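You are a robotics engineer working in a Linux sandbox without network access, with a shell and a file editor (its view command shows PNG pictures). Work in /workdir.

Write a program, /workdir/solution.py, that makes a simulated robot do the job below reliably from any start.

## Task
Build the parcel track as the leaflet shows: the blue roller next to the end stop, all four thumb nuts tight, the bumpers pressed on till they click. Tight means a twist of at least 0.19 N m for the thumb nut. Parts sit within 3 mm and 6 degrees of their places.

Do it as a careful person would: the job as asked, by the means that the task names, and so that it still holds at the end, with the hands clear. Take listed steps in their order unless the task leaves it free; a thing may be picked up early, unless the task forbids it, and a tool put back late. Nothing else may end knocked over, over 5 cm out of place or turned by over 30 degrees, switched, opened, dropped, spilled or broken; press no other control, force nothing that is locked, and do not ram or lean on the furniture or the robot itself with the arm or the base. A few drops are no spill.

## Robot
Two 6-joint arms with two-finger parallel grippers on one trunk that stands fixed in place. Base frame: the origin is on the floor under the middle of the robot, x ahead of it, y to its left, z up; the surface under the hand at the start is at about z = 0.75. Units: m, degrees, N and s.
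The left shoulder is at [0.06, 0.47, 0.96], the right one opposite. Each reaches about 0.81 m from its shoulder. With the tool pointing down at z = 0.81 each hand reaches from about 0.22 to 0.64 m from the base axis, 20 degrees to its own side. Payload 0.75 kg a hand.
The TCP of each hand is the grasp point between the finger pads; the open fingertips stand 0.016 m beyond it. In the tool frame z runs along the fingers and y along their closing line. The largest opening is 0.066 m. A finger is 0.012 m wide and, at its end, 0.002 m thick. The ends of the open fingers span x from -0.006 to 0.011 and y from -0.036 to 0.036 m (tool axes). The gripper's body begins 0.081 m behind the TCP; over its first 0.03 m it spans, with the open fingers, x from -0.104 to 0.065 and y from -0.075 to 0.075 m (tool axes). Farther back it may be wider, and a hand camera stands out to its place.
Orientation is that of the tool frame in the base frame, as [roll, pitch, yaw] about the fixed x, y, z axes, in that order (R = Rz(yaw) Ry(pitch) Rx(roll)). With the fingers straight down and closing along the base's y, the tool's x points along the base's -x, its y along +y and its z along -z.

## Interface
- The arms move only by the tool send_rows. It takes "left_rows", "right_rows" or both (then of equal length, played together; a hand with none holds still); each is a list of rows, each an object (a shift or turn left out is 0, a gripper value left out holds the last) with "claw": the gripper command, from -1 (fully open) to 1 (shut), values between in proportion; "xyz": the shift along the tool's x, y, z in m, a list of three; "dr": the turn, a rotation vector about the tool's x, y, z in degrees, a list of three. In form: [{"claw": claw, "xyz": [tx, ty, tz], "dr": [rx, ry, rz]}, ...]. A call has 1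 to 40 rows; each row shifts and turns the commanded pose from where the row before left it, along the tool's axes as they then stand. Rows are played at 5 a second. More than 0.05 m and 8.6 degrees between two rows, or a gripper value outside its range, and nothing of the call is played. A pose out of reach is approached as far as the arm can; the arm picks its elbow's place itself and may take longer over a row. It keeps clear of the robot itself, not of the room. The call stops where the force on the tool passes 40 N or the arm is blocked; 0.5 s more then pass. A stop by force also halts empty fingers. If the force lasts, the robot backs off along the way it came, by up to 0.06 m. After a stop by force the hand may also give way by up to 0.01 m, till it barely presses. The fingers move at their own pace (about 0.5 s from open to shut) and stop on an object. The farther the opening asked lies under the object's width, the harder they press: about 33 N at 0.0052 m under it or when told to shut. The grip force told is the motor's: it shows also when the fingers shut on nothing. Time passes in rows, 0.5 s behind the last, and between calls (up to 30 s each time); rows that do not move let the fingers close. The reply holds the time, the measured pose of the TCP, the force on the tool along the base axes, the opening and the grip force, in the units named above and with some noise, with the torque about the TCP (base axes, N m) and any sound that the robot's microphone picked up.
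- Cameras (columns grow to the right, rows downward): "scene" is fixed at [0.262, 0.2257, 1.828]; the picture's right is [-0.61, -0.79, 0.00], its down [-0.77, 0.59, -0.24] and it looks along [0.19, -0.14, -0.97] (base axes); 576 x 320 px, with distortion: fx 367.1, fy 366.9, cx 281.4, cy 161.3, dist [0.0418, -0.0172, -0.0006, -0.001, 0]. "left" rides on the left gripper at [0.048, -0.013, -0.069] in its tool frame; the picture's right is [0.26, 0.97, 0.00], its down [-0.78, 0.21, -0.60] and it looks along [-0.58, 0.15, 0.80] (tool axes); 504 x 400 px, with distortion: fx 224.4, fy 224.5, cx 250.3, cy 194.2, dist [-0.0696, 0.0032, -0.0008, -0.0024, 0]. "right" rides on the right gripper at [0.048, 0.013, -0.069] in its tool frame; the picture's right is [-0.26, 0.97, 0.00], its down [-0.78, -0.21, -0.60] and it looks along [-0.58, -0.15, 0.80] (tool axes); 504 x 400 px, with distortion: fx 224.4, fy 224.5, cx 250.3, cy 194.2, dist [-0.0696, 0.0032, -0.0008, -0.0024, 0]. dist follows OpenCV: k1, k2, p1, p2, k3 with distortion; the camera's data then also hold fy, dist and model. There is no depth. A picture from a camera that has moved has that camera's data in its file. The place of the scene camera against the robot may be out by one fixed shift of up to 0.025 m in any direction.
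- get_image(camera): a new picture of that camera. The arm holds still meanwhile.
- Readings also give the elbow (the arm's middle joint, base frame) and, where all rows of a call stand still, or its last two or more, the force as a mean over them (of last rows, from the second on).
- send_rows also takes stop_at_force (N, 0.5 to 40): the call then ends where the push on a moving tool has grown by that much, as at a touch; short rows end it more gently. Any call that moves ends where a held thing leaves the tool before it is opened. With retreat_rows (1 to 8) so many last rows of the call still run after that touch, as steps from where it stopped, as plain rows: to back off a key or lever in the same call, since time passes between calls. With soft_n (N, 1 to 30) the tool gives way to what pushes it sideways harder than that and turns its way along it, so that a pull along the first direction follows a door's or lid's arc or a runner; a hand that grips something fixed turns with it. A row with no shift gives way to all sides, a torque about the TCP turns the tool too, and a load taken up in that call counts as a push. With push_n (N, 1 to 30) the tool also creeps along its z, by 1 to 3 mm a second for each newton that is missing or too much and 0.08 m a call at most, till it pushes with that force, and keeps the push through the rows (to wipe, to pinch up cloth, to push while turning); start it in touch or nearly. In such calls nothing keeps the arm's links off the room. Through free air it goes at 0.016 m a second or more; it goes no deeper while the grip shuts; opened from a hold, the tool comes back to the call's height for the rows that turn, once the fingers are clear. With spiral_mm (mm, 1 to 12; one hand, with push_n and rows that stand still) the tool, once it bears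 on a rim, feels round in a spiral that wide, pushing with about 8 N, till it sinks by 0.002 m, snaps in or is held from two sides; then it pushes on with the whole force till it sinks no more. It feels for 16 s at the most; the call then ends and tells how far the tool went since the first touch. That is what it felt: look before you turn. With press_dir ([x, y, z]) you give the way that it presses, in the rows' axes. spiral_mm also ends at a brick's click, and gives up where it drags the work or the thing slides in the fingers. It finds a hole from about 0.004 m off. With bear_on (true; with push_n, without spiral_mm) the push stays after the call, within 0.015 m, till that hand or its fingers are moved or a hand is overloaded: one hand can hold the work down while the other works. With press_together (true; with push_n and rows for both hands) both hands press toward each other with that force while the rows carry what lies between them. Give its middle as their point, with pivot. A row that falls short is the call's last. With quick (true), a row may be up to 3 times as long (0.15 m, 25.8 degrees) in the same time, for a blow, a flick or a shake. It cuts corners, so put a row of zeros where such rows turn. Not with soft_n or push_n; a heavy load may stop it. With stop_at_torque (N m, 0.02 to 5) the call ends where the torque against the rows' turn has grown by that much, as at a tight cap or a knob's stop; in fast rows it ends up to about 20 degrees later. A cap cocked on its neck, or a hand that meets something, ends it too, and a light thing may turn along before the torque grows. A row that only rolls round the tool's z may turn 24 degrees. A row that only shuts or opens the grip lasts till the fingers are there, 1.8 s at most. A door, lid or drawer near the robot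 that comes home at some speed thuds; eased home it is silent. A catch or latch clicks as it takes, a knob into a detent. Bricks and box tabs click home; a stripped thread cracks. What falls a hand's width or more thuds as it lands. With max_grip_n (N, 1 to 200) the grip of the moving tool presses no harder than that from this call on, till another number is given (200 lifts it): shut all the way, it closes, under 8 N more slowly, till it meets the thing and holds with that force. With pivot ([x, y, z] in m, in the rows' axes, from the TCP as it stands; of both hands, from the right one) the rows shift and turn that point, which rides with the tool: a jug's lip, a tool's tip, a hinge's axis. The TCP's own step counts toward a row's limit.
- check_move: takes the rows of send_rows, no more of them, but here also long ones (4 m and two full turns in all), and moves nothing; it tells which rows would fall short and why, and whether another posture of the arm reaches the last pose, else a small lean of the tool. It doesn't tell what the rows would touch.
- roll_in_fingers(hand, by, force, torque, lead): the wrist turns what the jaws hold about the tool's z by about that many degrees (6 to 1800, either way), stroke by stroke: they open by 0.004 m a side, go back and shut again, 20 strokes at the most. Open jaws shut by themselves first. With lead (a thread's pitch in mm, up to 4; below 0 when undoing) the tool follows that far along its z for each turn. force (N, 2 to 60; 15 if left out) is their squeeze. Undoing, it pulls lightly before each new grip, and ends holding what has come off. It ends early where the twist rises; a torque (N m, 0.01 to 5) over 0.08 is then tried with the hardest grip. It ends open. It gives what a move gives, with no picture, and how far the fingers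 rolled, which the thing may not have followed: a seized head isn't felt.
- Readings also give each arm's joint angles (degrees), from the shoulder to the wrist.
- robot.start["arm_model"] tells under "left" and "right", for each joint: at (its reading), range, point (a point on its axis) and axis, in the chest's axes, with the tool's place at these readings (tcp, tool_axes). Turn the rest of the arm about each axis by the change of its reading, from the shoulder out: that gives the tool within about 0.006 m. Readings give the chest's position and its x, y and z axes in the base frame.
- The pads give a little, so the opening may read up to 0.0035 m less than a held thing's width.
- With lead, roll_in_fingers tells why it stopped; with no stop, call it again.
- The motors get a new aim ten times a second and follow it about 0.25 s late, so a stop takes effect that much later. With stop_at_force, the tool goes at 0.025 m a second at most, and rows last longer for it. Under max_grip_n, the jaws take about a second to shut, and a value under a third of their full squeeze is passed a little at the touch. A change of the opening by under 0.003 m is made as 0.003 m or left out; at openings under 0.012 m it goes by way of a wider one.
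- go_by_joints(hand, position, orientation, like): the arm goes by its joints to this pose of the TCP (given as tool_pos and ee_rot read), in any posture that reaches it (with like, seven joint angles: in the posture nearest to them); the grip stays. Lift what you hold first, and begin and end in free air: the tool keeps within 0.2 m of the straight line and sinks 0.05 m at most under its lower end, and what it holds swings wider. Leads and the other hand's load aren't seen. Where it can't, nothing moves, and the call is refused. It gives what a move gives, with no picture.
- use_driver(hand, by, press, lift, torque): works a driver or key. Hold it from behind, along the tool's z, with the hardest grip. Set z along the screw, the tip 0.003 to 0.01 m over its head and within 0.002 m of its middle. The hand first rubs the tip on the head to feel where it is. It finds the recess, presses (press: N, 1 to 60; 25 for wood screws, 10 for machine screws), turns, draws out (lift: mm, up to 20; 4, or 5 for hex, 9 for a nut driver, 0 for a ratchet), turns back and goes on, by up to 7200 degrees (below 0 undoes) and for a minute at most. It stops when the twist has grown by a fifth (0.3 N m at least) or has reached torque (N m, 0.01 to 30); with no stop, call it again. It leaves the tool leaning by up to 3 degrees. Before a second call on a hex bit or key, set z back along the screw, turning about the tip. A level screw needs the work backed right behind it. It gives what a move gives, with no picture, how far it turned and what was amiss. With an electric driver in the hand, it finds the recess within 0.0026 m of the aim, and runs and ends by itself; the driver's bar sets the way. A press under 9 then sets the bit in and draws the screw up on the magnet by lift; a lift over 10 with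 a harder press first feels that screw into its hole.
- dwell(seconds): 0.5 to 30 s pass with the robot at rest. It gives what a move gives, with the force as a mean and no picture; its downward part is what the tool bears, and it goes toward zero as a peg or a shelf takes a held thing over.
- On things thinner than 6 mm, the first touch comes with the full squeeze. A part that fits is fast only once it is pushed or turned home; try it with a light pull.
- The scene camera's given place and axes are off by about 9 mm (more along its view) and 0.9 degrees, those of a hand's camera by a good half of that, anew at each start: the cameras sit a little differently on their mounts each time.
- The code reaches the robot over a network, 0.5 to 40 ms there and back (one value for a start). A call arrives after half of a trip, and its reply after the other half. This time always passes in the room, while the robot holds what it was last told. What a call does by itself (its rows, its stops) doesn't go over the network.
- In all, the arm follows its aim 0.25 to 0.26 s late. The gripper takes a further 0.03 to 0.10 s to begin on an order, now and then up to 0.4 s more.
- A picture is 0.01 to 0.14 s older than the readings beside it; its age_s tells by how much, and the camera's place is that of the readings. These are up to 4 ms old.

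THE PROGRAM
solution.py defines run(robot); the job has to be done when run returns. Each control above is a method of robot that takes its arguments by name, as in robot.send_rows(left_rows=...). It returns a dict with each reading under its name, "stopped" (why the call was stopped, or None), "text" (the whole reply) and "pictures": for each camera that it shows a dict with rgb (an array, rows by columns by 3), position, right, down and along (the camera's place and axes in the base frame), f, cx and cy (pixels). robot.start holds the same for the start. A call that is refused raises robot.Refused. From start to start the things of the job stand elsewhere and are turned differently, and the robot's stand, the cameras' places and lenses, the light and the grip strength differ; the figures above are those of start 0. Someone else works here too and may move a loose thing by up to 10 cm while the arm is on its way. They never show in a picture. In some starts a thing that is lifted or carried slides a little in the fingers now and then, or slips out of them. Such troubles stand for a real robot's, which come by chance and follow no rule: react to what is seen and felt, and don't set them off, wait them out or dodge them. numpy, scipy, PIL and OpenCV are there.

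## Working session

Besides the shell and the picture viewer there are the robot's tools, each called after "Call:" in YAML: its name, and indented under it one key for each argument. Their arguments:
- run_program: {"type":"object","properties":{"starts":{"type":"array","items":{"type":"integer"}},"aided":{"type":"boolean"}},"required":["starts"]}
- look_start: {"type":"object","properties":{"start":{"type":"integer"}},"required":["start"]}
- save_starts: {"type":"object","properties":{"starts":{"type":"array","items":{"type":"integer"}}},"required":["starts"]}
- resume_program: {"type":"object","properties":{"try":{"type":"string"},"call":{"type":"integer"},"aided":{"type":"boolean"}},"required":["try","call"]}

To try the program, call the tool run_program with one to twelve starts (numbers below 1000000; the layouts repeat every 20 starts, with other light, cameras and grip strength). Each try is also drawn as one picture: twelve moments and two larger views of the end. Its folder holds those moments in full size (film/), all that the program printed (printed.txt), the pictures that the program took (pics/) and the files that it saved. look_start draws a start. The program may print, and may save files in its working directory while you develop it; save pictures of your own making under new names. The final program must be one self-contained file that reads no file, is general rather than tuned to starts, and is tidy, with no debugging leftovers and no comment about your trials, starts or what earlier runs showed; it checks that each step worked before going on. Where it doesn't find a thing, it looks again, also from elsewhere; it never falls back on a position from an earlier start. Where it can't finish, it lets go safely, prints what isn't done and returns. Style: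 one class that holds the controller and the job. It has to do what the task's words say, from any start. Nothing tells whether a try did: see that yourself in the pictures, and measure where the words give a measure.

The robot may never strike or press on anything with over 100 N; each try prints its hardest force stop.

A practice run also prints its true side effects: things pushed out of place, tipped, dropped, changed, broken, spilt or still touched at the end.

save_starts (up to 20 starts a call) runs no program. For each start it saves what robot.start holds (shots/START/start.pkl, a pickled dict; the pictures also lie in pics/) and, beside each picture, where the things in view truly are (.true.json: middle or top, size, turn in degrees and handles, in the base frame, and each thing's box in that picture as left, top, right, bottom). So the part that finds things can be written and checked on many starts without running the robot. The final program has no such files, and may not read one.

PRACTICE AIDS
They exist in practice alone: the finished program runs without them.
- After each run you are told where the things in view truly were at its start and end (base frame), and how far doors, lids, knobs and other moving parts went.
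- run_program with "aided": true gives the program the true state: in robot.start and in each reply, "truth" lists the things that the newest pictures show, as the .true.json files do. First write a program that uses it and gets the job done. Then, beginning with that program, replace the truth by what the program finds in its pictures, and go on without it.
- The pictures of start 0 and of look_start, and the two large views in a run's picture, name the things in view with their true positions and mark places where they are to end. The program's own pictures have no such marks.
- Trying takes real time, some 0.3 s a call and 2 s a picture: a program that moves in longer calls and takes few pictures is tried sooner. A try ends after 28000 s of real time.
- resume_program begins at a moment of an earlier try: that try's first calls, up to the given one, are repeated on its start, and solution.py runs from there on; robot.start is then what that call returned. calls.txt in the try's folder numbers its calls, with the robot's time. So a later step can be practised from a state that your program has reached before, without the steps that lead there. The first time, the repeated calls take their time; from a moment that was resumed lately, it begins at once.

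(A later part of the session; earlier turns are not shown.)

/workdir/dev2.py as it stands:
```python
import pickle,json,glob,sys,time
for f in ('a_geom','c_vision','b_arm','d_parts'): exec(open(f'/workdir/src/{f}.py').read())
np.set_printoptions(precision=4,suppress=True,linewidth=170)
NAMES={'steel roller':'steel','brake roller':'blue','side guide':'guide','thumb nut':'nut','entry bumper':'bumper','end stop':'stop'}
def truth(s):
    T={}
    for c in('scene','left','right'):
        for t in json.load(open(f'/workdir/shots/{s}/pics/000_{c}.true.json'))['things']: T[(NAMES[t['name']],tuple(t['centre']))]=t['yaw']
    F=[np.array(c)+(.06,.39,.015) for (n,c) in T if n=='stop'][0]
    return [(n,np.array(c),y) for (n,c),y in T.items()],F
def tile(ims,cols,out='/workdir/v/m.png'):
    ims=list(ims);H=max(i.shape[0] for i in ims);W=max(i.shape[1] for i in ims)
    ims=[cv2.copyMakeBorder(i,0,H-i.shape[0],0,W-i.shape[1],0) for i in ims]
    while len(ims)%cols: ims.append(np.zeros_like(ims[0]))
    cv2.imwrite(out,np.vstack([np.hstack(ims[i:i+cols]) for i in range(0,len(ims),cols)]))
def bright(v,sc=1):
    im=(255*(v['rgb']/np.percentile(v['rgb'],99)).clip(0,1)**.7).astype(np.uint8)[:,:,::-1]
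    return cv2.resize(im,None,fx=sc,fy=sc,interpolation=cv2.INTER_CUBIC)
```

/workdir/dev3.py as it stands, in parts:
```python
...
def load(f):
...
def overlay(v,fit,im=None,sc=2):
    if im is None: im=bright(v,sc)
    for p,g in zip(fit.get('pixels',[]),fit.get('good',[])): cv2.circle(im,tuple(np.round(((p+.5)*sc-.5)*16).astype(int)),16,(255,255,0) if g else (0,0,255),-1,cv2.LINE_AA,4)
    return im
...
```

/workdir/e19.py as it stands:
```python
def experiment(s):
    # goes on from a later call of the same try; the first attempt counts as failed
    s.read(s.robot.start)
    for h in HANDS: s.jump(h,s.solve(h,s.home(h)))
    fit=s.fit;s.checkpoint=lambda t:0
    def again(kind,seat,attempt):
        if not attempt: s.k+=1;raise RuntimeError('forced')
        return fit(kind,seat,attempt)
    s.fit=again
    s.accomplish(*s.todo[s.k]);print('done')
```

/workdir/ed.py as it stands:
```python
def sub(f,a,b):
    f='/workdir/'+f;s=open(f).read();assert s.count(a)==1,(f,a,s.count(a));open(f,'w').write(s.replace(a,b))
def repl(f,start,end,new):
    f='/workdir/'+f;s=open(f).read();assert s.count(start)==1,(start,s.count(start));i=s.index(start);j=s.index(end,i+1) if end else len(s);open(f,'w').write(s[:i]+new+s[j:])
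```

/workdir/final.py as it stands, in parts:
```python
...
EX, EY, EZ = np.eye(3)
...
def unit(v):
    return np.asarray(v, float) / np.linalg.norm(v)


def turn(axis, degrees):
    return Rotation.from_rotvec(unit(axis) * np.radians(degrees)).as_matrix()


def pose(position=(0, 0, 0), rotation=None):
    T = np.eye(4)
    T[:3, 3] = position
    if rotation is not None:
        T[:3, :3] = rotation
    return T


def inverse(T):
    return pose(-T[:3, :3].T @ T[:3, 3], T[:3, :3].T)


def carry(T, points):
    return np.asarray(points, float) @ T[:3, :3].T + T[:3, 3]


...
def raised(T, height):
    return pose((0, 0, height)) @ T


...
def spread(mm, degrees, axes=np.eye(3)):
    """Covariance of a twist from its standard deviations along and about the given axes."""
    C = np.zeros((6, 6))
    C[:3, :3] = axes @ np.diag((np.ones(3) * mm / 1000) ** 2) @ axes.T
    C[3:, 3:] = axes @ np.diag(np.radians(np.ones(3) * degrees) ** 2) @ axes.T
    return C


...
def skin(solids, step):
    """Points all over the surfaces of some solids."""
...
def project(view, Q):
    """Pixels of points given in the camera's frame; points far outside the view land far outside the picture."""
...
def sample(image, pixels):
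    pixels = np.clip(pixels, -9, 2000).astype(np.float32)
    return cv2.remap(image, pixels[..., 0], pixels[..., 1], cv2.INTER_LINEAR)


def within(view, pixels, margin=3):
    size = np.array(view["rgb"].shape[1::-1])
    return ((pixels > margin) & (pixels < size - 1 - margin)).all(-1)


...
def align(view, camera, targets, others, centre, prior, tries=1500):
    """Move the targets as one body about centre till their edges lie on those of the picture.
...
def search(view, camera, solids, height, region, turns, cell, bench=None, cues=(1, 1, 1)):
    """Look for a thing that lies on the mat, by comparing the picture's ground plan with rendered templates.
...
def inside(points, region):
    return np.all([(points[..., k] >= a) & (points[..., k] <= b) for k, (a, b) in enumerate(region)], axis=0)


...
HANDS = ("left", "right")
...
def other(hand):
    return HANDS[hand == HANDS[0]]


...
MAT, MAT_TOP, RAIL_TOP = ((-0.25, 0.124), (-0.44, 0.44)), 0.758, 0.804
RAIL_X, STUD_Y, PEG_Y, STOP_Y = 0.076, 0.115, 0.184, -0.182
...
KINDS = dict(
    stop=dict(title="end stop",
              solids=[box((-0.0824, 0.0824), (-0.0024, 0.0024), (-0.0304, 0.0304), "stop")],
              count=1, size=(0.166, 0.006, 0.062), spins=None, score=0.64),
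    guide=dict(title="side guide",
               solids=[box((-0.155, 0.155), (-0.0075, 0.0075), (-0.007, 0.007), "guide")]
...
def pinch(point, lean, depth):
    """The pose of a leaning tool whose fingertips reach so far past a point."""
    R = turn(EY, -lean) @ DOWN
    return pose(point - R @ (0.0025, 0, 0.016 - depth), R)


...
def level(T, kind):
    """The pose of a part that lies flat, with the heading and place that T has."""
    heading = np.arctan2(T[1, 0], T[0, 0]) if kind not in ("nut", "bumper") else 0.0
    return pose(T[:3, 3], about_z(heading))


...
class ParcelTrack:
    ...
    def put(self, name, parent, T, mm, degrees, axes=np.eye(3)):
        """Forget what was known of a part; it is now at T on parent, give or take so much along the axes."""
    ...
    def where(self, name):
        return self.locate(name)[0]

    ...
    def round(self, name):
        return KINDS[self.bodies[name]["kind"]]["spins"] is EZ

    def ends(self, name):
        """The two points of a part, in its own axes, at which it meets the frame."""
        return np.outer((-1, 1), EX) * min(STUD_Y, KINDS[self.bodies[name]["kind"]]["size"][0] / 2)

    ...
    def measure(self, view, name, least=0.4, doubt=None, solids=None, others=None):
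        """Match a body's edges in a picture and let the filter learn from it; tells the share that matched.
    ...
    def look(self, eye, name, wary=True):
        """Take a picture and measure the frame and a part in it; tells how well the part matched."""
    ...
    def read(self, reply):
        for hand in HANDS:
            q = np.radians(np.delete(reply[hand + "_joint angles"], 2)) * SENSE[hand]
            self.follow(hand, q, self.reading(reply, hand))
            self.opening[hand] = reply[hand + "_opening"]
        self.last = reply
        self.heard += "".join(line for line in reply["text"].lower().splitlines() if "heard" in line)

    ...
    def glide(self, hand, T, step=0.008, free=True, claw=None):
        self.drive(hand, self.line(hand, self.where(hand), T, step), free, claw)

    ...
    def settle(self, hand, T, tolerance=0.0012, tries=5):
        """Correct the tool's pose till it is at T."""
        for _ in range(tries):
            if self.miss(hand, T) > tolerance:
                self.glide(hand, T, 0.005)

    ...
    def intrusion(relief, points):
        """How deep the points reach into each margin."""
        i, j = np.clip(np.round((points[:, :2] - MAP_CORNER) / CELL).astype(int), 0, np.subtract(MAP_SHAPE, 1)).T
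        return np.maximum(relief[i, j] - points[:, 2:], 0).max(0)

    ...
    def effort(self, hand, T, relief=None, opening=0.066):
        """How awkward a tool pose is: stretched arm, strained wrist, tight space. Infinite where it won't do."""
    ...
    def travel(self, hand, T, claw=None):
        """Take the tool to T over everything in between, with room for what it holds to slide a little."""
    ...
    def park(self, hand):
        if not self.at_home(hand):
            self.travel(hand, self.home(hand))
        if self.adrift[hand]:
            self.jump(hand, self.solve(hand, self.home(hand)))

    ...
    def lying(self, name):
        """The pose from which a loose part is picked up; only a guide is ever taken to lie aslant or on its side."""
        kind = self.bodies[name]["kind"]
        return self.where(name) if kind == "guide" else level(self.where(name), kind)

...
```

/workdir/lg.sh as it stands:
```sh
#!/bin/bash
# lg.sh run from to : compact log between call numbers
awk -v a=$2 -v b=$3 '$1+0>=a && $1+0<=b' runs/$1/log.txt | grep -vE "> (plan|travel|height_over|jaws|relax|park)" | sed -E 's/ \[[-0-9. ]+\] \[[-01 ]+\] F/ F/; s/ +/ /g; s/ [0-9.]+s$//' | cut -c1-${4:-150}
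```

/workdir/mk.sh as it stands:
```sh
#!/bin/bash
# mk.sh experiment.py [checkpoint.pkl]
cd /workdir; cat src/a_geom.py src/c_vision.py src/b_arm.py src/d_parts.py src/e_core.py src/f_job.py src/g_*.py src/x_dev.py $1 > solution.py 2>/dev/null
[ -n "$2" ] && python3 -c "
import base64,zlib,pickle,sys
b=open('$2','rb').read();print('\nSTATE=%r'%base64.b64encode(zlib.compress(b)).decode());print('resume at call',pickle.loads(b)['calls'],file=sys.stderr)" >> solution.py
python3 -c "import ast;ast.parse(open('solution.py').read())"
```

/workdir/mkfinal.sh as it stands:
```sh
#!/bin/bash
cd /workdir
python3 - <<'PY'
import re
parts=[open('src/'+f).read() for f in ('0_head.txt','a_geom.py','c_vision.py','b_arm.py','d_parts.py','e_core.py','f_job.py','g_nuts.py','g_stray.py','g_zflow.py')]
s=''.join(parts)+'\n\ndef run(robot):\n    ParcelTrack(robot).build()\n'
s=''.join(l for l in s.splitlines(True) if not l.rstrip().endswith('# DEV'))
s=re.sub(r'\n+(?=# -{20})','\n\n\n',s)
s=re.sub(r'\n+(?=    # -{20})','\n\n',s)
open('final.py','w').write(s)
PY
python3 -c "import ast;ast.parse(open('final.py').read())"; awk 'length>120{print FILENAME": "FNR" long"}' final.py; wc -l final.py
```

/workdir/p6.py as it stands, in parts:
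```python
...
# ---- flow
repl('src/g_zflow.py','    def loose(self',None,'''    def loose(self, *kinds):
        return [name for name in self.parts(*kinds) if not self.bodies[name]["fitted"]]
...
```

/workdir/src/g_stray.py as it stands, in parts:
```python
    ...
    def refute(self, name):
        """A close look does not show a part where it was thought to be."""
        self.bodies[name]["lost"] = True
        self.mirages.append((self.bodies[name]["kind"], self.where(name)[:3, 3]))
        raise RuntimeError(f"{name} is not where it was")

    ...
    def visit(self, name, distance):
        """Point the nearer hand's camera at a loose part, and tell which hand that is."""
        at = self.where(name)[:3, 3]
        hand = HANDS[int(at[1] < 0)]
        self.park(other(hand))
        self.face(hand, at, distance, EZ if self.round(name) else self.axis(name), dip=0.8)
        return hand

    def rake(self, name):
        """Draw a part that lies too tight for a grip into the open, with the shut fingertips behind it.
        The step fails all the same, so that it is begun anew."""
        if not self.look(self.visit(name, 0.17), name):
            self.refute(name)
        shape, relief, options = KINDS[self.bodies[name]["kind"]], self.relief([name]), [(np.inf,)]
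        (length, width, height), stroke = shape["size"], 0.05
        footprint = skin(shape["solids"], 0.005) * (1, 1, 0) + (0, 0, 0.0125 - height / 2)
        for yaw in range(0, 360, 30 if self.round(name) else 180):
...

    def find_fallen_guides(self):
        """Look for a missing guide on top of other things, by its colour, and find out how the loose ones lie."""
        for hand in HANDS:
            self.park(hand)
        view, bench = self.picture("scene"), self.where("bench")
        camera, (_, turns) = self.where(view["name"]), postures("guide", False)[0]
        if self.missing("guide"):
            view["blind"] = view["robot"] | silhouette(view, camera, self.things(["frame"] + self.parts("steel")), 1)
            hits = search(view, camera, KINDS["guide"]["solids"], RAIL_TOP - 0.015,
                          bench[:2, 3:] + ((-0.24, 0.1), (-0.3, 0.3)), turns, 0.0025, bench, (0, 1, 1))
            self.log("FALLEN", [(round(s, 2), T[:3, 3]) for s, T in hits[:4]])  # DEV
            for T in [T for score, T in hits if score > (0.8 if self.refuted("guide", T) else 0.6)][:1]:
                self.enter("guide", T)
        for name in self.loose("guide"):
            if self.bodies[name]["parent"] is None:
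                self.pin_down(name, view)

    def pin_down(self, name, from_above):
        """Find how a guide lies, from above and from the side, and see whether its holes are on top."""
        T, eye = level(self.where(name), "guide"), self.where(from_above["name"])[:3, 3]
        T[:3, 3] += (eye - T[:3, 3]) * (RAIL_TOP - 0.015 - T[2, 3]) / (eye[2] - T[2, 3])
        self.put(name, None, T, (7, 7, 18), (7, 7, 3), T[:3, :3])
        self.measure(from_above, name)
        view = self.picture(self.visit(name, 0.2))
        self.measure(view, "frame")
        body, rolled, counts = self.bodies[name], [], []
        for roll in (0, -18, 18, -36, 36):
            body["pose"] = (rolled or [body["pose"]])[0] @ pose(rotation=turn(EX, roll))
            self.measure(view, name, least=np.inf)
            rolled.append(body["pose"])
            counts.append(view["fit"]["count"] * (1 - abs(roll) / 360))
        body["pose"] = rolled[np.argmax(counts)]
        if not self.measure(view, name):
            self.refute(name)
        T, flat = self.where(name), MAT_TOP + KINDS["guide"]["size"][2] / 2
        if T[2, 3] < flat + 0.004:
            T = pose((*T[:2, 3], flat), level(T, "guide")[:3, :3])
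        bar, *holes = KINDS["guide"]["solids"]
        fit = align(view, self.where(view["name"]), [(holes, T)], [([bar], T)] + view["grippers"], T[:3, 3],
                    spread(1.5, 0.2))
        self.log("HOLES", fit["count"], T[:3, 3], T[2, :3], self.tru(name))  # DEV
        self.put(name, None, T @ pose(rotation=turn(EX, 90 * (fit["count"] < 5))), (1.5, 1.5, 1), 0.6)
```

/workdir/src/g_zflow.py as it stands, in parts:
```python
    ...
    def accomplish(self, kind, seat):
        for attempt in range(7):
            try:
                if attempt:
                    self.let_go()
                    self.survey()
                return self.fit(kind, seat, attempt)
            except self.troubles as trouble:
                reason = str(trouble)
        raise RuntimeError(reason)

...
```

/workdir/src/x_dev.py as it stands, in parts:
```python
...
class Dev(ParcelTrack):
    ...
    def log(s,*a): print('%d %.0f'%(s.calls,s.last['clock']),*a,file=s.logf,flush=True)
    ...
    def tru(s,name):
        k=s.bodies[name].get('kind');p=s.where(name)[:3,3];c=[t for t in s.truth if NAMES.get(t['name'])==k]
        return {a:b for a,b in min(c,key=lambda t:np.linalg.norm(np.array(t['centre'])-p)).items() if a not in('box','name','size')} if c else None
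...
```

```bash
cd /workdir && python3 - <<'E'
from ed import *
f='src/g_stray.py'
s=open(f).read()
a=s.index('    def rake(self, name):');b=s.index('    def find_fallen_guides')
new='''    def rake_strokes(self, name):
        """Where the fingertips may begin to push a part along its y, and which way, each with its cost: from
        behind it or, aslant, from one of a guide's ends."""
        kind = self.bodies[name]["kind"]
        length, width, height = KINDS[kind]["size"]
        for offset in [0] if self.round(name) else length * np.arange(-2, 3) / 6:
            for behind in (0.012, 0.009, 0.006, 0.004, 0.002, -0.002):
                yield 10 * abs(offset) - 900 * behind, (offset, -width / 2 - behind, 0.007 - height / 2), EY
        for end, y in itertools.product((-1, 1), (-0.003, -0.001, 0.001) if kind == "guide" else ()):
            yield 300 * y - 5, (end * (length / 2 + 0.012), y, 0.006 - height / 2), unit((-end, 0.7, 0))

    def rake(self, name):
        """Push a part that lies too tight for a grip into the open with the shut fingertips.
        The step fails all the same, so that it is begun anew."""
        if not self.look(self.visit(name, 0.17), name):
            self.refute(name)
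        shape, relief, options = KINDS[self.bodies[name]["kind"]], self.relief([name]), [(np.inf,)]
        height, stroke = shape["size"][2], 0.055
        footprint = skin(shape["solids"], 0.005) * (1, 1, 0) + (0, 0, 0.0125 - height / 2)
        for yaw, (cost, tips, way) in itertools.product(range(0, 360, 30 if self.round(name) else 180),
                                                        self.rake_strokes(name)):
            U = level(self.where(name), "frame") @ pose(rotation=turn(EZ, yaw))
            crowding = sum(self.intrusion(relief, carry(U, footprint + s * way)).any() for s in np.arange(8) * 0.01)
            if crowding < 6 and inside(carry(inverse(self.where("bench")) @ U, footprint + stroke * way), MAT).all():
                for hand, roll, heading, lean in itertools.product(HANDS, (0, 10, 20, 25), (0, 180), (0, 20, 40)):
                    T = U @ pose(tips, turn(EX, -roll) @ turn(EZ, heading)) @ pinch(np.zeros(3), lean, 0)
                    options.append((cost + crowding + roll / 20 + lean / 15 + self.effort(hand, T, relief, 0),
                                    hand, T, U[:3, :3] @ way))
        cost, *best = min(options, key=rating)
        if np.isfinite(cost) and self.bodies[name]["kind"] != "stop":
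            hand, T, way = best
            self.log("RAKE", cost, hand, (inverse(self.lying(name)) @ T)[:3, 3], T[:3, 2], way)  # DEV
            self.park(other(hand))
            self.travel(hand, raised(T, 0.04), claw=1)
            self.look(hand, name, wary=False)
            self.glide(hand, raised(T, height), 0.005)
            self.settle(hand, raised(T, height), 0.0008)
            self.glide(hand, T, 0.003, free=False)
            self.glide(hand, pose(stroke * way) @ T, 0.003, free=False)
            self.glide(hand, raised(pose((stroke - 0.008) * way) @ T, 0.05), 0.008)
        raise RuntimeError(f"neither hand can get at {name}")

'''
open(f,'w').write(s[:a]+new+s[b:])
E
./lg.sh 045_start190 345 412 190 | grep -E "HOLES|RAKE|FAIL|DONE|hand_over|plan"; sed -n '300,306p' runs/045_start190/calls.txt; ./mk.sh e19.py runs/045_start190/ck_09.pkl
```

```text
348 725 HOLES 0 [0.3613 0.0661 0.765 ] [0. 0. 1.] None
348 725 plan 4.0 grasp [-46. 0. 13.] tool z [ 0. 0.34 -0.94] q [ 53. 44. 70. 15. 50. -48.]
348 725 plan 4.0 grasp [-46. 0. 13.] tool z [-0. -0.34 -0.94] q [-42. 28. 98. -25. 41. 66.]
350 730 RAKE 4.456601776384296 left [-0.0025 0.0145 -0.0012] [ 0.4226 -0.002 -0.9063] [-1. 0.0046 0. ]
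356 751 FAIL 10 guide neither hand can get at guide 2 ['fit_long', 'fetch', 'rake']
366 778 HOLES 0 [0.3606 0.066 0.765 ] [0. 0. 1.] None
366 778 plan 4.0 grasp [-46. 0. 13.] tool z [ 0. 0.34 -0.94] q [ 53. 44. 70. 15. 50. -48.]
366 778 plan 4.0 grasp [-46. 0. 13.] tool z [-0. -0.34 -0.94] q [-42. 28. 98. -25. 41. 66.]
368 783 RAKE 3.3706116275250846 left [-0.0542 0.0145 0.0027] [ 0.4226 -0.0019 -0.9063] [-1. 0.0045 0. ]
374 804 FAIL 10 guide neither hand can get at guide 2 ['fit_long', 'fetch', 'rake']
384 831 HOLES 33 [0.3231 0.0659 0.765 ] [0. 0. 1.] None
384 831 plan 1.4 grasp [-23. 0. 12.] tool z [ 0. 0. -1.] q [-54. 37. 91. -3. 51. 47.]
384 831 plan 1.7 grasp [-24. 0. 12.] tool z [ 0.03 0.17 -0.98] q [ 62. 51. 65. 4. 54. -23.]
412 883 DONE guide 2 None
300 594.9 s send_rows
301 596.2 s send_rows
302 598.4 s send_rows
303 604.5 s send_rows
304 605.3 s go_by_joints
305 605.3 s get_image
306 612.2 s get_imageresume at call 290
```

Call:
resume_program:
  try: "045_start190"
  call: 304
  aided: true

```text
start 190: the program ran to its end; ended at 848 s after 104 calls; force stops 0; side effects: none; picture: runs/046_start190/film.png
truly, at the start (base frame, m): steel roller middle [0.449, 0.395, 0.771], turned 0.0 degrees; steel roller middle [0.245, 0.395, 0.771], turned 0.0 degrees; steel roller middle [0.5, 0.395, 0.771], turned 0.0 degrees; steel roller middle [0.296, 0.395, 0.771], turned 0.0 degrees; steel roller middle [0.551, 0.395, 0.771], turned 0.0 degrees; steel roller middle [0.398, 0.395, 0.771], turned 0.0 degrees; brake roller middle [0.347, 0.395, 0.771], turned 0.0 degrees; end stop middle [0.4, -0.33, 0.789], turned -90.0 degrees; side guide middle [0.322, 0.05, 0.765], turned -90.0 degrees; side guide middle [0.247, 0.03, 0.765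], turned -88.0 degrees; entry bumper middle [0.515, -0.2, 0.769], turned -90.0 degrees; thumb nut middle [0.43, -0.2, 0.767], turned -90.0 degrees; thumb nut middle [0.43, -0.262, 0.767], turned -90.0 degrees; entry bumper middle [0.518, -0.31, 0.769], turned 176.0 degrees; thumb nut middle [0.355, -0.2, 0.767], turned -90.0 degrees; thumb nut middle [0.272, -0.288, 0.767], turned 25.0 degrees
truly, at the end (base frame, m): steel roller middle [0.461, 0.106, 0.796], turned -90.0 degrees; steel roller middle [0.459, 0.014, 0.796], turned -90.0 degrees; steel roller middle [0.459, 0.152, 0.796], turned -90.0 degrees; steel roller middle [0.461, -0.032, 0.796], turned -90.0 degrees; steel roller middle [0.46, 0.198, 0.796], turned -90.0 degrees; steel roller middle [0.46, 0.06, 0.796], turned -90.0 degrees; brake roller middle [0.459, -0.079, 0.796], turned -90.0 degrees; end stop middle [0.46, -0.122, 0.809], turned -90.0 degrees; side guide middle [0.536, 0.059, 0.811], turned -90.0 degrees; side guide middle [0.384, 0.061, 0.811], turned -90.0 degrees; entry bumper middle [0.515, -0.2, 0.769], turned -90.0 degrees; thumb nut middle [0.43, -0.2, 0.767], turned -90.0 degrees; thumb nut middle [0.43, -0.262, 0.767], turned -90.0 degrees; entry bumper middle [0.518, -0.31, 0.769], turned 176.0 degrees; thumb nut middle [0.272, -0.288, 0.767], turned 25.0 degrees; track kit board middle [0.4, 0.06, 0.769], turned -90.0 degrees
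done
```

```bash
cd /workdir && ./lg.sh 046_start190 290 400 210 | grep -E "HOLES|RAKE|FAIL|DONE|hand_over|plan|STEP"; ./lg.sh 046_start190 303 312 150 | grep drive
```

```text
297 611 STEP 10 guide [-0.076 0. 0.007] 1
300 623 HOLES 0 [0.362 0.0662 0.765 ] [0. 0. 1.] {'centre': [0.364, 0.065, 0.765], 'yaw': -90.0, 'tilt': 0, 'foot_top_z': [0.758, 0.772]}
300 623 plan 4.0 grasp [-46. 0. 13.] tool z [ 0. 0.34 -0.94] q [ 53. 44. 70. 15. 50. -48.]
300 623 plan 4.0 grasp [-46. 0. 13.] tool z [-0. -0.34 -0.94] q [-42. 28. 98. -25. 41. 66.]
302 627 RAKE -2.1763335340265977 right [-0.1645 0.0135 -0.0038] [ 0.4226 -0.002 -0.9063] [-0.5696 0.8219 0. ]
313 659 FAIL 10 guide neither hand can get at guide 2 ['fit_long', 'fetch', 'rake']
320 672 STEP 10 guide [-0.076 0. 0.007] 2
323 684 HOLES 0 [0.3606 0.0878 0.765 ] [0. 0. 1.] {'centre': [0.363, 0.087, 0.765], 'yaw': -92.0, 'tilt': 0, 'foot_top_z': [0.758, 0.772]}
323 684 plan 4.0 grasp [-46. 0. 13.] tool z [ 0. 0.34 -0.94] q [ 53. 44. 70. 15. 50. -48.]
323 684 plan 4.0 grasp [-46. 0. 13.] tool z [-0. -0.34 -0.94] q [-42. 28. 98. -25. 41. 66.]
325 688 RAKE -1.99982601845594 right [-0.1645 0.0146 0.0002] [ 0.1735 -0.0066 -0.9848] [-0.5421 0.8403 0. ]
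332 716 FAIL 10 guide neither hand can get at guide 2 ['fit_long', 'fetch', 'rake']
339 729 STEP 10 guide [-0.076 0. 0.007] 3
342 741 HOLES 18 [0.3562 0.123 0.765 ] [0. 0. 1.] {'centre': [0.358, 0.122, 0.765], 'yaw': -94.0, 'tilt': 0, 'foot_top_z': [0.758, 0.772]}
342 741 plan 4.0 grasp [-46. 0. 13.] tool z [ 0. 0.34 -0.94] q [ 53. 44. 70. 15. 50. -48.]
342 741 plan 4.0 grasp [-46. 0. 13.] tool z [-0. -0.34 -0.94] q [-42. 28. 98. -25. 41. 66.]
344 745 RAKE -6.112444572318257 left [-0.1058 -0.0129 0.0145] [ 0.4215 -0.0311 -0.9063] [-0.9973 0.0735 0. ]
355 768 FAIL 10 guide neither hand can get at guide 2 ['fit_long', 'fetch', 'rake']
362 782 STEP 10 guide [-0.076 0. 0.007] 4
365 793 HOLES 16 [0.3326 0.1256 0.765 ] [0. 0. 1.] {'centre': [0.335, 0.125, 0.765], 'yaw': -103.0, 'tilt': 0, 'foot_top_z': [0.758, 0.772]}
365 793 plan 2.0 grasp [-23. 0. 12.] tool z [ 0. 0. -1.] q [ -53. 35. 94. -3. 49. -128.]
365 793 plan 1.8 grasp [-26. 0. 13.] tool z [ 0.08 0.33 -0.94] q [ 64. 56. 55. 6. 48. -19.]
394 848 DONE guide 2 {'centre': [0.384, 0.061, 0.811], 'yaw': -90.0, 'tilt': 0, 'foot_top_z': [0.804, 0.818]}
303 637 drive l 25 [-0.1 -0.5 1.5|0.1 -0.2 -0.0] F [5.1, 1.7, 0.4]
304 644 drive r 30 [-1.0 1.2 -0.5|-0.1 0.0 0.4] F [-0.6, -0.4, 1.9]
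306 646 drive r 6 [0.3 1.1 1.0|-0.1 -0.1 0.2] F [0.0, 1.0, 2.9]
307 647 drive r 1 [0.6 1.0 0.3|-0.1 -0.1 0.2] F [0.7, 1.4, 1.5]
308 648 drive r 1 [0.4 0.8 0.2|0.1 -0.1 -0.1] F [2.4, 5.3, -2.9]
309 649 drive r 1 [0.4 0.7 0.4|0.0 -0.1 -0.1] F [2.3, 3.3, -3.0]
310 650 drive r 1 [-0.3 -0.4 -0.4|-0.1 0.0 -0.2] F [3.5, 7.2, -4.4]
311 652 drive r 5 [0.5 -1.7 -0.9|-0.1 -0.0 -0.2] F [0.4, 0.9, 2.8]
312 656 drive r 19 [0.8 -1.6 -0.4|-0.1 -0.0 0.0] F [-2.7, -7.3, 2.1]
```

```bash
cd /workdir && ls runs/046_start190/*.pkl | tr '\n' ' ' | sed 's#runs/046_start190/##g'; ./lg.sh 046_start190 299 300 120 | tail -8; cat src/c_vision.py | sed -n '/^def align/,/^def [a-z_]*(/p'
```

```text
v111.pkl v112.pkl v113.pkl v114.pkl v115.pkl v116.pkl v117.pkl v118.pkl v119.pkl v120.pkl v121.pkl v122.pkl v123.pkl v124.pkl v125.pkl v126.pkl v127.pkl 300 623 v113 l guide 2 ok 1.00 360 [3.3 0.4 -17.6|2.1 8.8 -0.0] far 4.0 [-2. 1.2 -0.5]
300 623 HOLES 0 [0.362 0.0662 0.765 ] [0. 0. 1.] {'centre': [0.364, 0.065, 0.765], 'yaw': -90.0, 'tilt': 0, 'foot_top_z'
300 623 > fit_long guide 2
300 623 > fetch guide 2
300 623 plan 4.0 grasp [-46. 0. 13.] tool z [ 0. 0.34 -0.94] q [ 53. 44. 70. 15. 50. -48.]
300 623 plan 4.0 grasp [-46. 0. 13.] tool z [-0. -0.34 -0.94] q [-42. 28. 98. -25. 41. 66.]
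300 623 > rake guide 2
300 623 > face left 0.17
def align(view, camera, targets, others, centre, prior, tries=1500):
    """Move the targets as one body about centre till their edges lie on those of the picture.

    Returns the twist, the information that the picture gives on it, the share of the expected edges
    that were found, the same for those that mark the ends of its length, and their number."""
    rng = np.random.default_rng(0)
    values, vectors = np.linalg.eigh(prior)
    root = vectors * np.sqrt(np.maximum(values, 0))
    nothing = dict(twist=np.zeros(6), information=np.zeros((6, 6)), share=0.0, ends=0.0, count=0)

    def linear(edges, z):
        twist = root @ z
        return pixel_jacobian(view, camera, carry(motion(twist, centre), edges["P"]), centre + twist[:3])

    def edges_at(z):
        """The edges to expect; those that alone pin down some direction count for more."""
        M = motion(root @ z, centre)
        edges = expected_edges(view, camera, [(s, M @ T) for s, T in targets], others)
        edges["P"] = carry(inverse(M), edges["P"])
        J = np.einsum("nd,ndk->nk", edges["normal"], linear(edges, z)[1]) @ root
        leverage = (J @ np.linalg.inv(J.T @ J + 0.25 * len(J) * np.eye(6) + 1e-9 * np.eye(6)) * J).sum(1)
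        edges["worth"] = 0.4 + 0.6 * np.minimum(leverage * len(J) / (leverage.sum() + 1e-9), 4)
        return edges

    def refine(edges, z, windows):
        for window in windows:
            uv, J = linear(edges, z)
            J = np.einsum("nd,ndk->nk", edges["normal"], J) @ root
            offsets = np.arange(-window - 1, window + 1.01, 0.5)
            value, skew = response(view, edges, uv[:, None] + offsets[None, :, None] * edges["normal"][:, None])
            before, middle, after = value[:, :-2], value[:, 1:-1], value[:, 2:]
            peak = (middle >= before) & (middle > after) & (middle > 0.025 + 1.2 * skew[:, 1:-1])
            merit = peak * np.sqrt(np.clip(middle, 0, 0.3)) * np.exp(-0.5 * (offsets[1:-1] / (0.7 * window)) ** 2)
            rows, k = np.arange(len(uv)), merit.argmax(1)
            a, b, c = before[rows, k], middle[rows, k], after[rows, k]
            miss = offsets[k + 1] + 0.25 * np.clip((a - c) / np.minimum(a - 2 * b + c, -1e-9), -1, 1)
            trust = (merit[rows, k] > 0) * np.clip(b / 0.1, 0, 1)
            dz = np.zeros(6)
            for _ in range(4):
                left = miss - J @ dz
                weight = trust / (1 + (left / (0.25 * window)) ** 2) ** 2
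                H = (J.T * weight) @ J / (0.4 * window) ** 2
                dz = np.linalg.solve(H + np.eye(6), (J.T * weight) @ miss / (0.4 * window) ** 2 - z)
            z = z + dz
        return z, weight, (trust > 0) & (np.abs(miss - J @ dz) < 1.0)

    edges = edges_at(np.zeros(6))
    if len(edges["P"]) < 8:
        return nothing
    few = {k: v[::1 + len(v) // 260] for k, v in edges.items()}
    J = linear(few, np.zeros(6))[1] @ root
    wander = np.sqrt((J ** 2).sum((1, 2)).mean())
    guesses = [np.zeros(6)]
    if wander > 1.5:
        Q = carry(inverse(camera), few["P"]).astype(np.float32)
        moves = (np.array([lever(arm)[:3] for arm in few["P"] - centre]) @ root).astype(np.float32)
        moves = np.einsum("dc,ndk->nkc", camera[:3, :3].astype(np.float32), moves)
        pool = np.vstack([np.zeros(6), 1.3 * rng.standard_normal((tries, 6))])
        for reach, narrowing in ((1, 0.35), (0.35, 0.18), (0.18, 0.08), (0.08, 0.04), (0, None)):
            if narrowing and reach * wander < 1:
                continue
            value, skew = response(view, few, project(view, Q[:, None] + pool.astype(np.float32) @ moves),
                                   "coarse" if reach * wander > 4 else "fine")
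            score = few["worth"] @ np.clip(value - 0.7 * skew, -0.02, 0.1) / 0.1 - (pool ** 2).sum(1)
            best = pool[np.argsort(-score)[:40]]
            if narrowing:
                pool = np.vstack([best, np.repeat(best, tries // 40, 0)
                                  + narrowing * rng.standard_normal((tries // 40 * 40, 6))])
        for z in best:
            if len(guesses) < 6 and all(np.sqrt(((J @ (z - g)) ** 2).sum(1).mean()) > 2 for g in guesses):
                guesses.append(z)
        _, sizes, ways = np.linalg.svd(np.einsum("nd,ndk->nk", few["normal"], J), full_matrices=False)
        steps = min(6, int(2 * sizes[0] / np.sqrt(len(J)) / 4))
        guesses += [2 * k / steps * ways[0] for k in range(-steps, steps + 1) if k]
    fits = [refine(few, z, (5, 4, 3, 2.5, 2)) for z in guesses]
    z = max(fits, key=lambda f: (f[1] + f[2]) @ few["worth"] - f[0] @ f[0])[0]
    for windows in ((3, 2.5, 2), (2, 2, 2)):
        edges = edges_at(z)
        if len(edges["P"]) < 8:
            return nothing
        z, weight, good = refine(edges, z, windows)
    uv = linear(edges, z)[0]  # DEV
    J = np.einsum("nd,ndk->nk", edges["normal"], linear(edges, z)[1])
    information = (J.T * weight) @ J / (0.4 ** 2 * (1 + weight.sum() / 25))
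    lengthwise = np.abs(J[:, :3] @ motion(root @ z)[:3, :3] @ targets[0][1][:3, 0]) / np.linalg.norm(J[:, :3], axis=1)
    marks = lengthwise > 0.15
    return dict(twist=root @ z, information=information, share=float(np.average(good, weights=edges["worth"])),
                pixels=uv, good=good, far=float(np.linalg.norm(z)),  # DEV
                ends=(good & marks).sum() / max(marks.sum(), 4), count=int(good.sum()), middle=edges["P"].mean(0))


def tone(colours):
```

```bash
cd /workdir && cat > t103.py <<'E'
from dev3 import *
ims=[]
for f,name in (('046_start190/v113','guide 2'),('046_start190/v117','guide 2'),('046_start190/v121','guide 2'),('046_start190/v125','guide 2'),('041_start162/v137','guide 2'),('041_start162/v141','guide 2')):
    try: s,v=load('runs/%s.pkl'%f)
    except Exception as e: print(f,e);continue
    if v['name'][0]=='s': print(f,'scene');continue
    s.measure(v,'frame');s.measure(v,name);s.measure(v,name);T=s.where(name);cam=s.where(v['name'])
    T=pose((*T[:2,3],.765),level(T,'guide')[:3,:3])
    bar,*holes=KINDS['guide']['solids']
    fit=align(v,cam,[(holes,T)],[([bar],T)]+v['grippers'],T[:3,3],spread(1.5,.2))
    print(f,fit['count'],len(fit.get('pixels',[])),[(t['tilt']) for t in s.truth if t['name']=='side guide'])
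    im=overlay(v,fit,sc=3);uv=project(v,carry(inverse(cam)@T,np.array([[-.115,0,.007],[.115,0,.007]])));print(uv)
    row=[]
    for u in uv:
        x,y=(u*3).astype(int);pad=cv2.copyMakeBorder(im,200,200,200,200,cv2.BORDER_CONSTANT);row.append(pad[y+140:y+260,x+140:x+260])
    ims.append(np.vstack(row))
cv2.imwrite('v/m.png',cv2.resize(np.hstack(ims),None,fx=1.5,fy=1.5))
E
python3 t103.py
```

```text
046_start190/v113 0 0 [0, 0]
[[106.2815  65.5521]
 [355.1957 134.3123]]
046_start190/v117 scene
046_start190/v121 scene
046_start190/v125 0 0 [0, 0]
[[    191.8137     139.3578]
 [  61586.8423 -410977.8064]]Traceback (most recent call last):
  File "/workdir/t103.py", line 16, in <module>
    ims.append(np.vstack(row))
               ~~~~~~~~~^^^^^
    return _nx.concatenate(arrs, 0, dtype=dtype, casting=casting)
           ~~~~~~~~~~~~~~~^^^^^^^^^^^^^^^^^^^^^^^^^^^^^^^^^^^^^^^
ValueError: all the input array dimensions except for the concatenation axis must match exactly, but along dimension 1, the array at index 0 has size 120 and the array at index 1 has size 0
```

```bash
cd /workdir && sed -n '/^def make_view/,/^def expected_edges/p' src/c_vision.py | head -120; for r in 038_start162 039_start162 040_start162 041_start162 043_start162 045_start181 045_start190 046_start190; do grep -B1 HOLES runs/$r/log.txt | grep -oE "v[0-9]{3}|HOLES [0-9]+|'tilt': [0-9]+" | tr '\n' ' ' | sed "s/^/$r /"; echo; done
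```

```text
def make_view(picture):
    """A picture with its lens, its given pose and its brightness-normalised colour gradients."""
    u, _, v = np.linalg.svd(np.array([picture["right"], picture["down"], picture["along"]], float).T)
    rgb = np.asarray(picture["rgb"], np.float32)
    light = cv2.GaussianBlur(rgb.mean(2), (0, 0), 3.0)[..., None] + 0.12 * rgb.mean()
    fine, coarse = ([cv2.Sobel(cv2.GaussianBlur(rgb, (0, 0), blur), cv2.CV_32F, *d, ksize=3, scale=gain / 8) / light
                     for d in ((1, 0), (0, 1))] for blur, gain in ((0.8, 1), (3.0, 1.5)))
    return dict(rgb=rgb, fine=fine, coarse=coarse, given=pose(picture["position"], u @ v),
                focal=np.array([picture["f"], picture.get("fy", picture["f"])], float),
                centre=np.array([picture["cx"], picture["cy"]], float),
                dist=np.array(picture.get("dist", [0] * 5), float))


def project(view, Q):
    """Pixels of points given in the camera's frame; points far outside the view land far outside the picture."""
    k1, k2, p1, p2, k3 = view["dist"].tolist()
    z = np.maximum(Q[..., 2], 1e-4)
    x, y = Q[..., 0] / z, Q[..., 1] / z
    r2 = np.minimum(x * x + y * y, 2.6)
    k = 1 + r2 * (k1 + r2 * (k2 + r2 * k3)) + np.clip(2 * (p1 * y + p2 * x), -0.05, 0.05)
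    bent = np.stack([x * k + p2 * r2, y * k + p1 * r2], -1)
    return bent * view["focal"] + view["centre"]


def sight(view, pixels):
    """Unit rays in the camera's frame through the given pixels."""
    pixels = np.asarray(pixels, float)
    Q = np.concatenate([(pixels - view["centre"]) / view["focal"], np.ones(pixels.shape[:-1] + (1,))], -1)
    for _ in range(12):
        Q[..., :2] += (pixels - project(view, Q)) / view["focal"]
    return Q / np.linalg.norm(Q, axis=-1, keepdims=True)


def sample(image, pixels):
    pixels = np.clip(pixels, -9, 2000).astype(np.float32)
    return cv2.remap(image, pixels[..., 0], pixels[..., 1], cv2.INTER_LINEAR)


def within(view, pixels, margin=3):
    size = np.array(view["rgb"].shape[1::-1])
    return ((pixels > margin) & (pixels < size - 1 - margin)).all(-1)


def expected_edges(view, camera, targets, others, limit=700):
038_start162 v119 HOLES 31 'tilt': 0 v124 HOLES 16 'tilt': 0 
039_start162 v119 HOLES 27 'tilt': 0 v124 HOLES 31 'tilt': 0 v129 HOLES 35 'tilt': 0 v133 HOLES 31 'tilt': 0 v138 HOLES 0 'tilt': 90 v143 HOLES 0 'tilt': 90 v211 HOLES 0 'tilt': 90 
040_start162 v119 HOLES 31 'tilt': 0 v124 HOLES 0 'tilt': 0 v131 HOLES 0 'tilt': 90 
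041_start162 v119 HOLES 0 'tilt': 0 v124 HOLES 35 'tilt': 0 v129 HOLES 0 'tilt': 26 v137 HOLES 0 'tilt': 90 v141 HOLES 0 'tilt': 90 v145 HOLES 0 'tilt': 90 v149 HOLES 0 'tilt': 90 v153 HOLES 0 'tilt': 90 
043_start162 v119 HOLES 0 'tilt': 90 v124 HOLES 14 'tilt': 180 v129 HOLES 0 'tilt': 180 v197 HOLES 0 'tilt': 90 
045_start181 v120 HOLES 30 
045_start190 v114 HOLES 0 v119 HOLES 0 v124 HOLES 0 v129 HOLES 0 v134 HOLES 33 
046_start190 v113 HOLES 0 'tilt': 0 v118 HOLES 0 'tilt': 0 v123 HOLES 18 'tilt': 0 v128 HOLES 16 'tilt': 0 
```

```bash
cd /workdir && cat > t103.py <<'E'
from dev3 import *
import re,os
ims=[]
for r in '038_start162 039_start162 040_start162 041_start162 043_start162 045_start181 045_start190 046_start190'.split():
  L=open('runs/%s/log.txt'%r).read().split('\n')
  for i,l in enumerate(L):
    if 'HOLES' not in l: continue
    n=re.search(r'v\d\d\d',L[i-1])[0];f='runs/%s/%s.pkl'%(r,n);tilt=re.search(r"'tilt': (\d+)",l)
    if not os.path.exists(f): continue
    s,v=load(f);name='guide 2';s.measure(v,'frame');b=s.bodies[name];P=b['pose'];c=[]
    for roll in (0,-18,18):
        b['pose']=P@pose(rotation=turn(EX,roll));s.measure(v,name,2);c.append((v['fit']['count'],b['pose']))
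    b['pose']=max(c,key=rating)[1]
    if not s.measure(v,name): continue
    T=s.where(name);cam=s.where(v['name'])
    if T[2,3]<.769: T=pose((*T[:2,3],.765),level(T,'guide')[:3,:3])
    out=[];row=[]
    for x in (-STUD_Y,STUD_Y):
        grid=np.stack(np.meshgrid(x+np.linspace(-.014,.014,29),np.linspace(-.002,.002,5),[.007]),-1)[:,:,0]
        uv=project(v,carry(inverse(cam)@T,grid));val=sample(v['rgb'].sum(2),uv).mean(0)
        out.append('%.2f%s%s'%(val.min()/np.percentile(val,70),'' if within(v,uv).all() else 'OUT','HID' if sample(v['robot'].astype(np.float32),uv).any() else ''))
        im=bright(v,3);a,b_=np.clip(uv.mean((0,1))*3,0,[1500,1190]).astype(int);pad=cv2.copyMakeBorder(im,100,100,100,100,cv2.BORDER_CONSTANT);row.append(pad[b_+60:b_+140,a+60:a+140])
    print(len(ims),r,n,l.split()[3],tilt and tilt[1],out);ims.append(np.vstack(row))
while len(ims)%13: ims.append(0*ims[0])
cv2.imwrite('v/m.png',np.vstack([np.hstack(ims[i:i+13]) for i in range(0,len(ims),13)]))
E
python3 t103.py
```

```text
0 038_start162 v119 31 0 ['0.38', '0.20']
1 039_start162 v119 27 0 ['0.37', '0.22']
2 039_start162 v124 31 0 ['0.36', '0.18']
3 039_start162 v129 35 0 ['0.35', '0.19']
4 039_start162 v133 31 0 ['0.39', '0.25']
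5 039_start162 v138 0 90 ['0.98', '0.98']
6 040_start162 v119 31 0 ['0.36', '0.22']
7 040_start162 v124 0 0 ['0.37', '0.19']
8 040_start162 v131 0 90 ['0.99', '0.99HID']
9 041_start162 v119 0 0 ['0.38', '0.23']
10 041_start162 v124 35 0 ['0.35', '0.18']
11 041_start162 v129 0 26 ['0.18HID', '0.11']
12 041_start162 v137 0 90 ['0.97', '0.98']
13 041_start162 v141 0 90 ['0.97', '0.98']
14 041_start162 v145 0 90 ['0.95', '0.98']
15 041_start162 v149 0 90 ['0.96', '0.98']
16 041_start162 v153 0 90 ['0.96', '0.98']
17 043_start162 v119 0 90 ['0.96', '0.98']
18 043_start162 v124 14 180 ['0.39', '0.24']
19 045_start190 v114 0 None ['0.33', '0.26']
20 045_start190 v119 0 None ['0.33', '0.22']
21 045_start190 v124 0 None ['0.33', '0.25']
22 045_start190 v129 0 None ['0.33', '0.21']
23 046_start190 v113 0 0 ['0.35', '0.25']
24 046_start190 v118 0 0 ['0.31', '0.25']
25 046_start190 v123 18 0 ['0.32', '0.24']
```

View /workdir/v/m.png

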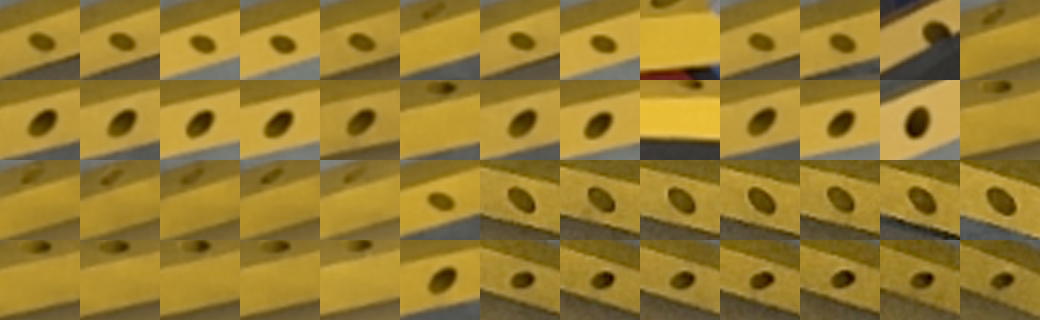

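```bash
cd /workdir && python3 - <<'E'
from ed import *
f='src/g_stray.py'
s=open(f).read()
a=s.index('        bar, *holes = KINDS["guide"]["solids"]')
s=s[:a]+'''        shades = [0]
        for x in (-STUD_Y, STUD_Y):
            patch = np.stack(np.meshgrid(x + np.linspace(-0.014, 0.014, 29), (-0.002, 0, 0.002), 0.007), -1)[:, :, 0]
            pixels = project(view, carry(inverse(self.where(view["name"])) @ T, patch))
            if within(view, pixels).all() and not sample(view["robot"].astype(np.float32), pixels).any():
                brightness = sample(view["rgb"].sum(2), pixels).mean(0)
                shades.append(brightness.min() / np.percentile(brightness, 70))
        self.log("HOLES", shades, T[:3, 3], T[2, :3], self.tru(name))  # DEV
        self.put(name, None, T @ pose(rotation=turn(EX, 90 * (max(shades) > 0.7))), (1.5, 1.5, 1), 0.6)
'''
open(f,'w').write(s)
sub(f,'''        """Where the fingertips may begin to push a part along its y, and which way, each with its cost: from
        behind it or, aslant, from one of a guide's ends."""''','''        """Strokes that push a part along its y, from behind it or, aslant, from one of a guide's ends: the cost,
        where the fingertips begin, and their way."""''')
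sub(f,'''(offset, -width / 2 - behind, 0.007 - height / 2), EY''','''(offset, -width / 2 - behind, 0.007 - height / 2), 0.05 * EY''')
sub(f,'''(-0.003, -0.001, 0.001) if kind''','''(-0.005, -0.003, -0.001, 0.001) if kind''')
sub(f,'''0.006 - height / 2), unit((-end, 0.7, 0))''','''0.007 - height / 2), 0.03 * EY - 0.09 * end * EX''')
sub(f,'''        height, stroke = shape["size"][2], 0.055
''','''        height = shape["size"][2]
''')
sub(f,'''footprint + s * way)).any() for s in np.arange(8) * 0.01)''','''footprint + s * way)).any() for s in np.arange(8) / 5)''')
sub(f,'''footprint + stroke * way), MAT)''','''footprint + way), MAT)''')
sub(f,'''pose(stroke * way) @ T, 0.003''','''pose(way) @ T, 0.003''')
sub(f,'''pose((stroke - 0.008) * way) @ T''','''pose(way - 0.008 * unit(way)) @ T''')
sub('src/g_zflow.py','for attempt in range(7):','for attempt in range(9):')
E
sed -n 18,52p src/g_stray.py; ./mkfinal.sh; ./mk.sh e19.py runs/045_start190/ck_09.pkl
```

```text
        self.face(hand, at, distance, EZ if self.round(name) else self.axis(name), dip=0.8)
        return hand

    def rake_strokes(self, name):
        """Strokes that push a part along its y, from behind it or, aslant, from one of a guide's ends: the cost,
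        where the fingertips begin, and their way."""
        kind = self.bodies[name]["kind"]
        length, width, height = KINDS[kind]["size"]
        for offset in [0] if self.round(name) else length * np.arange(-2, 3) / 6:
            for behind in (0.012, 0.009, 0.006, 0.004, 0.002, -0.002):
                yield 10 * abs(offset) - 900 * behind, (offset, -width / 2 - behind, 0.007 - height / 2), 0.05 * EY
        for end, y in itertools.product((-1, 1), (-0.005, -0.003, -0.001, 0.001) if kind == "guide" else ()):
            yield 300 * y - 5, (end * (length / 2 + 0.012), y, 0.007 - height / 2), 0.03 * EY - 0.09 * end * EX

    def rake(self, name):
        """Push a part that lies too tight for a grip into the open with the shut fingertips.
        The step fails all the same, so that it is begun anew."""
        if not self.look(self.visit(name, 0.17), name):
            self.refute(name)
        shape, relief, options = KINDS[self.bodies[name]["kind"]], self.relief([name]), [(np.inf,)]
        height = shape["size"][2]
        footprint = skin(shape["solids"], 0.005) * (1, 1, 0) + (0, 0, 0.0125 - height / 2)
        for yaw, (cost, tips, way) in itertools.product(range(0, 360, 30 if self.round(name) else 180),
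                                                        self.rake_strokes(name)):
            U = level(self.where(name), "frame") @ pose(rotation=turn(EZ, yaw))
            crowding = sum(self.intrusion(relief, carry(U, footprint + s * way)).any() for s in np.arange(8) / 5)
            if crowding < 6 and inside(carry(inverse(self.where("bench")) @ U, footprint + way), MAT).all():
                for hand, roll, heading, lean in itertools.product(HANDS, (0, 10, 20, 25), (0, 180), (0, 20, 40)):
                    T = U @ pose(tips, turn(EX, -roll) @ turn(EZ, heading)) @ pinch(np.zeros(3), lean, 0)
                    options.append((cost + crowding + roll / 20 + lean / 15 + self.effort(hand, T, relief, 0),
                                    hand, T, U[:3, :3] @ way))
        cost, *best = min(options, key=rating)
        if np.isfinite(cost) and self.bodies[name]["kind"] != "stop":
            hand, T, way = best
            self.log("RAKE", cost, hand, (inverse(self.lying(name)) @ T)[:3, 3], T[:3, 2], way)  # DEV
2148 final.pyresume at call 290
```

Call:
resume_program:
  try: "045_start190"
  call: 304
  aided: true

```text
start 190: the program ran to its end; ended at 1011 s after 165 calls; force stops 7, the hardest at 40 N; side effects: none; picture: runs/047_start190/film.png
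truly, at the start (base frame, m): steel roller middle [0.449, 0.395, 0.771], turned 0.0 degrees; steel roller middle [0.245, 0.395, 0.771], turned 0.0 degrees; steel roller middle [0.5, 0.395, 0.771], turned 0.0 degrees; steel roller middle [0.296, 0.395, 0.771], turned 0.0 degrees; steel roller middle [0.551, 0.395, 0.771], turned 0.0 degrees; steel roller middle [0.398, 0.395, 0.771], turned 0.0 degrees; brake roller middle [0.347, 0.395, 0.771], turned 0.0 degrees; end stop middle [0.4, -0.33, 0.789], turned -90.0 degrees; side guide middle [0.322, 0.05, 0.765], turned -90.0 degrees; side guide middle [0.247, 0.03, 0.765], turned -88.0 degrees; entry bumper middle [0.515, -0.2, 0.769], turned -90.0 degrees; thumb nut middle [0.43, -0.2, 0.767], turned -90.0 degrees; thumb nut middle [0.43, -0.262, 0.767], turned -90.0 degrees; entry bumper middle [0.518, -0.31, 0.769], turned 176.0 degrees; thumb nut middle [0.355, -0.2, 0.767], turned -90.0 degrees; thumb nut middle [0.272, -0.288, 0.767], turned 25.0 degrees
truly, at the end (base frame, m): steel roller middle [0.461, 0.105, 0.796], turned -90.0 degrees; steel roller middle [0.46, 0.013, 0.796], turned -90.0 degrees; steel roller middle [0.459, 0.151, 0.796], turned -90.0 degrees; steel roller middle [0.462, -0.033, 0.796], turned -90.0 degrees; steel roller middle [0.46, 0.197, 0.796], turned -90.0 degrees; steel roller middle [0.46, 0.059, 0.796], turned -90.0 degrees; brake roller middle [0.46, -0.079, 0.796], turned -90.0 degrees; end stop middle [0.46, -0.123, 0.809], turned -90.0 degrees; side guide middle [0.537, 0.058, 0.811], turned -90.0 degrees; side guide middle [0.36, 0.11, 0.765], turned -92.0 degrees; entry bumper middle [0.515, -0.201, 0.769], turned -90.0 degrees; thumb nut middle [0.43, -0.201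, 0.767], turned -90.0 degrees; thumb nut middle [0.43, -0.263, 0.767], turned -90.0 degrees; entry bumper middle [0.518, -0.311, 0.769], turned 176.0 degrees; thumb nut middle [0.355, -0.201, 0.767], turned -90.0 degrees; thumb nut middle [0.272, -0.289, 0.767], turned 25.0 degrees
RuntimeError: neither hand can get at guide 2
```

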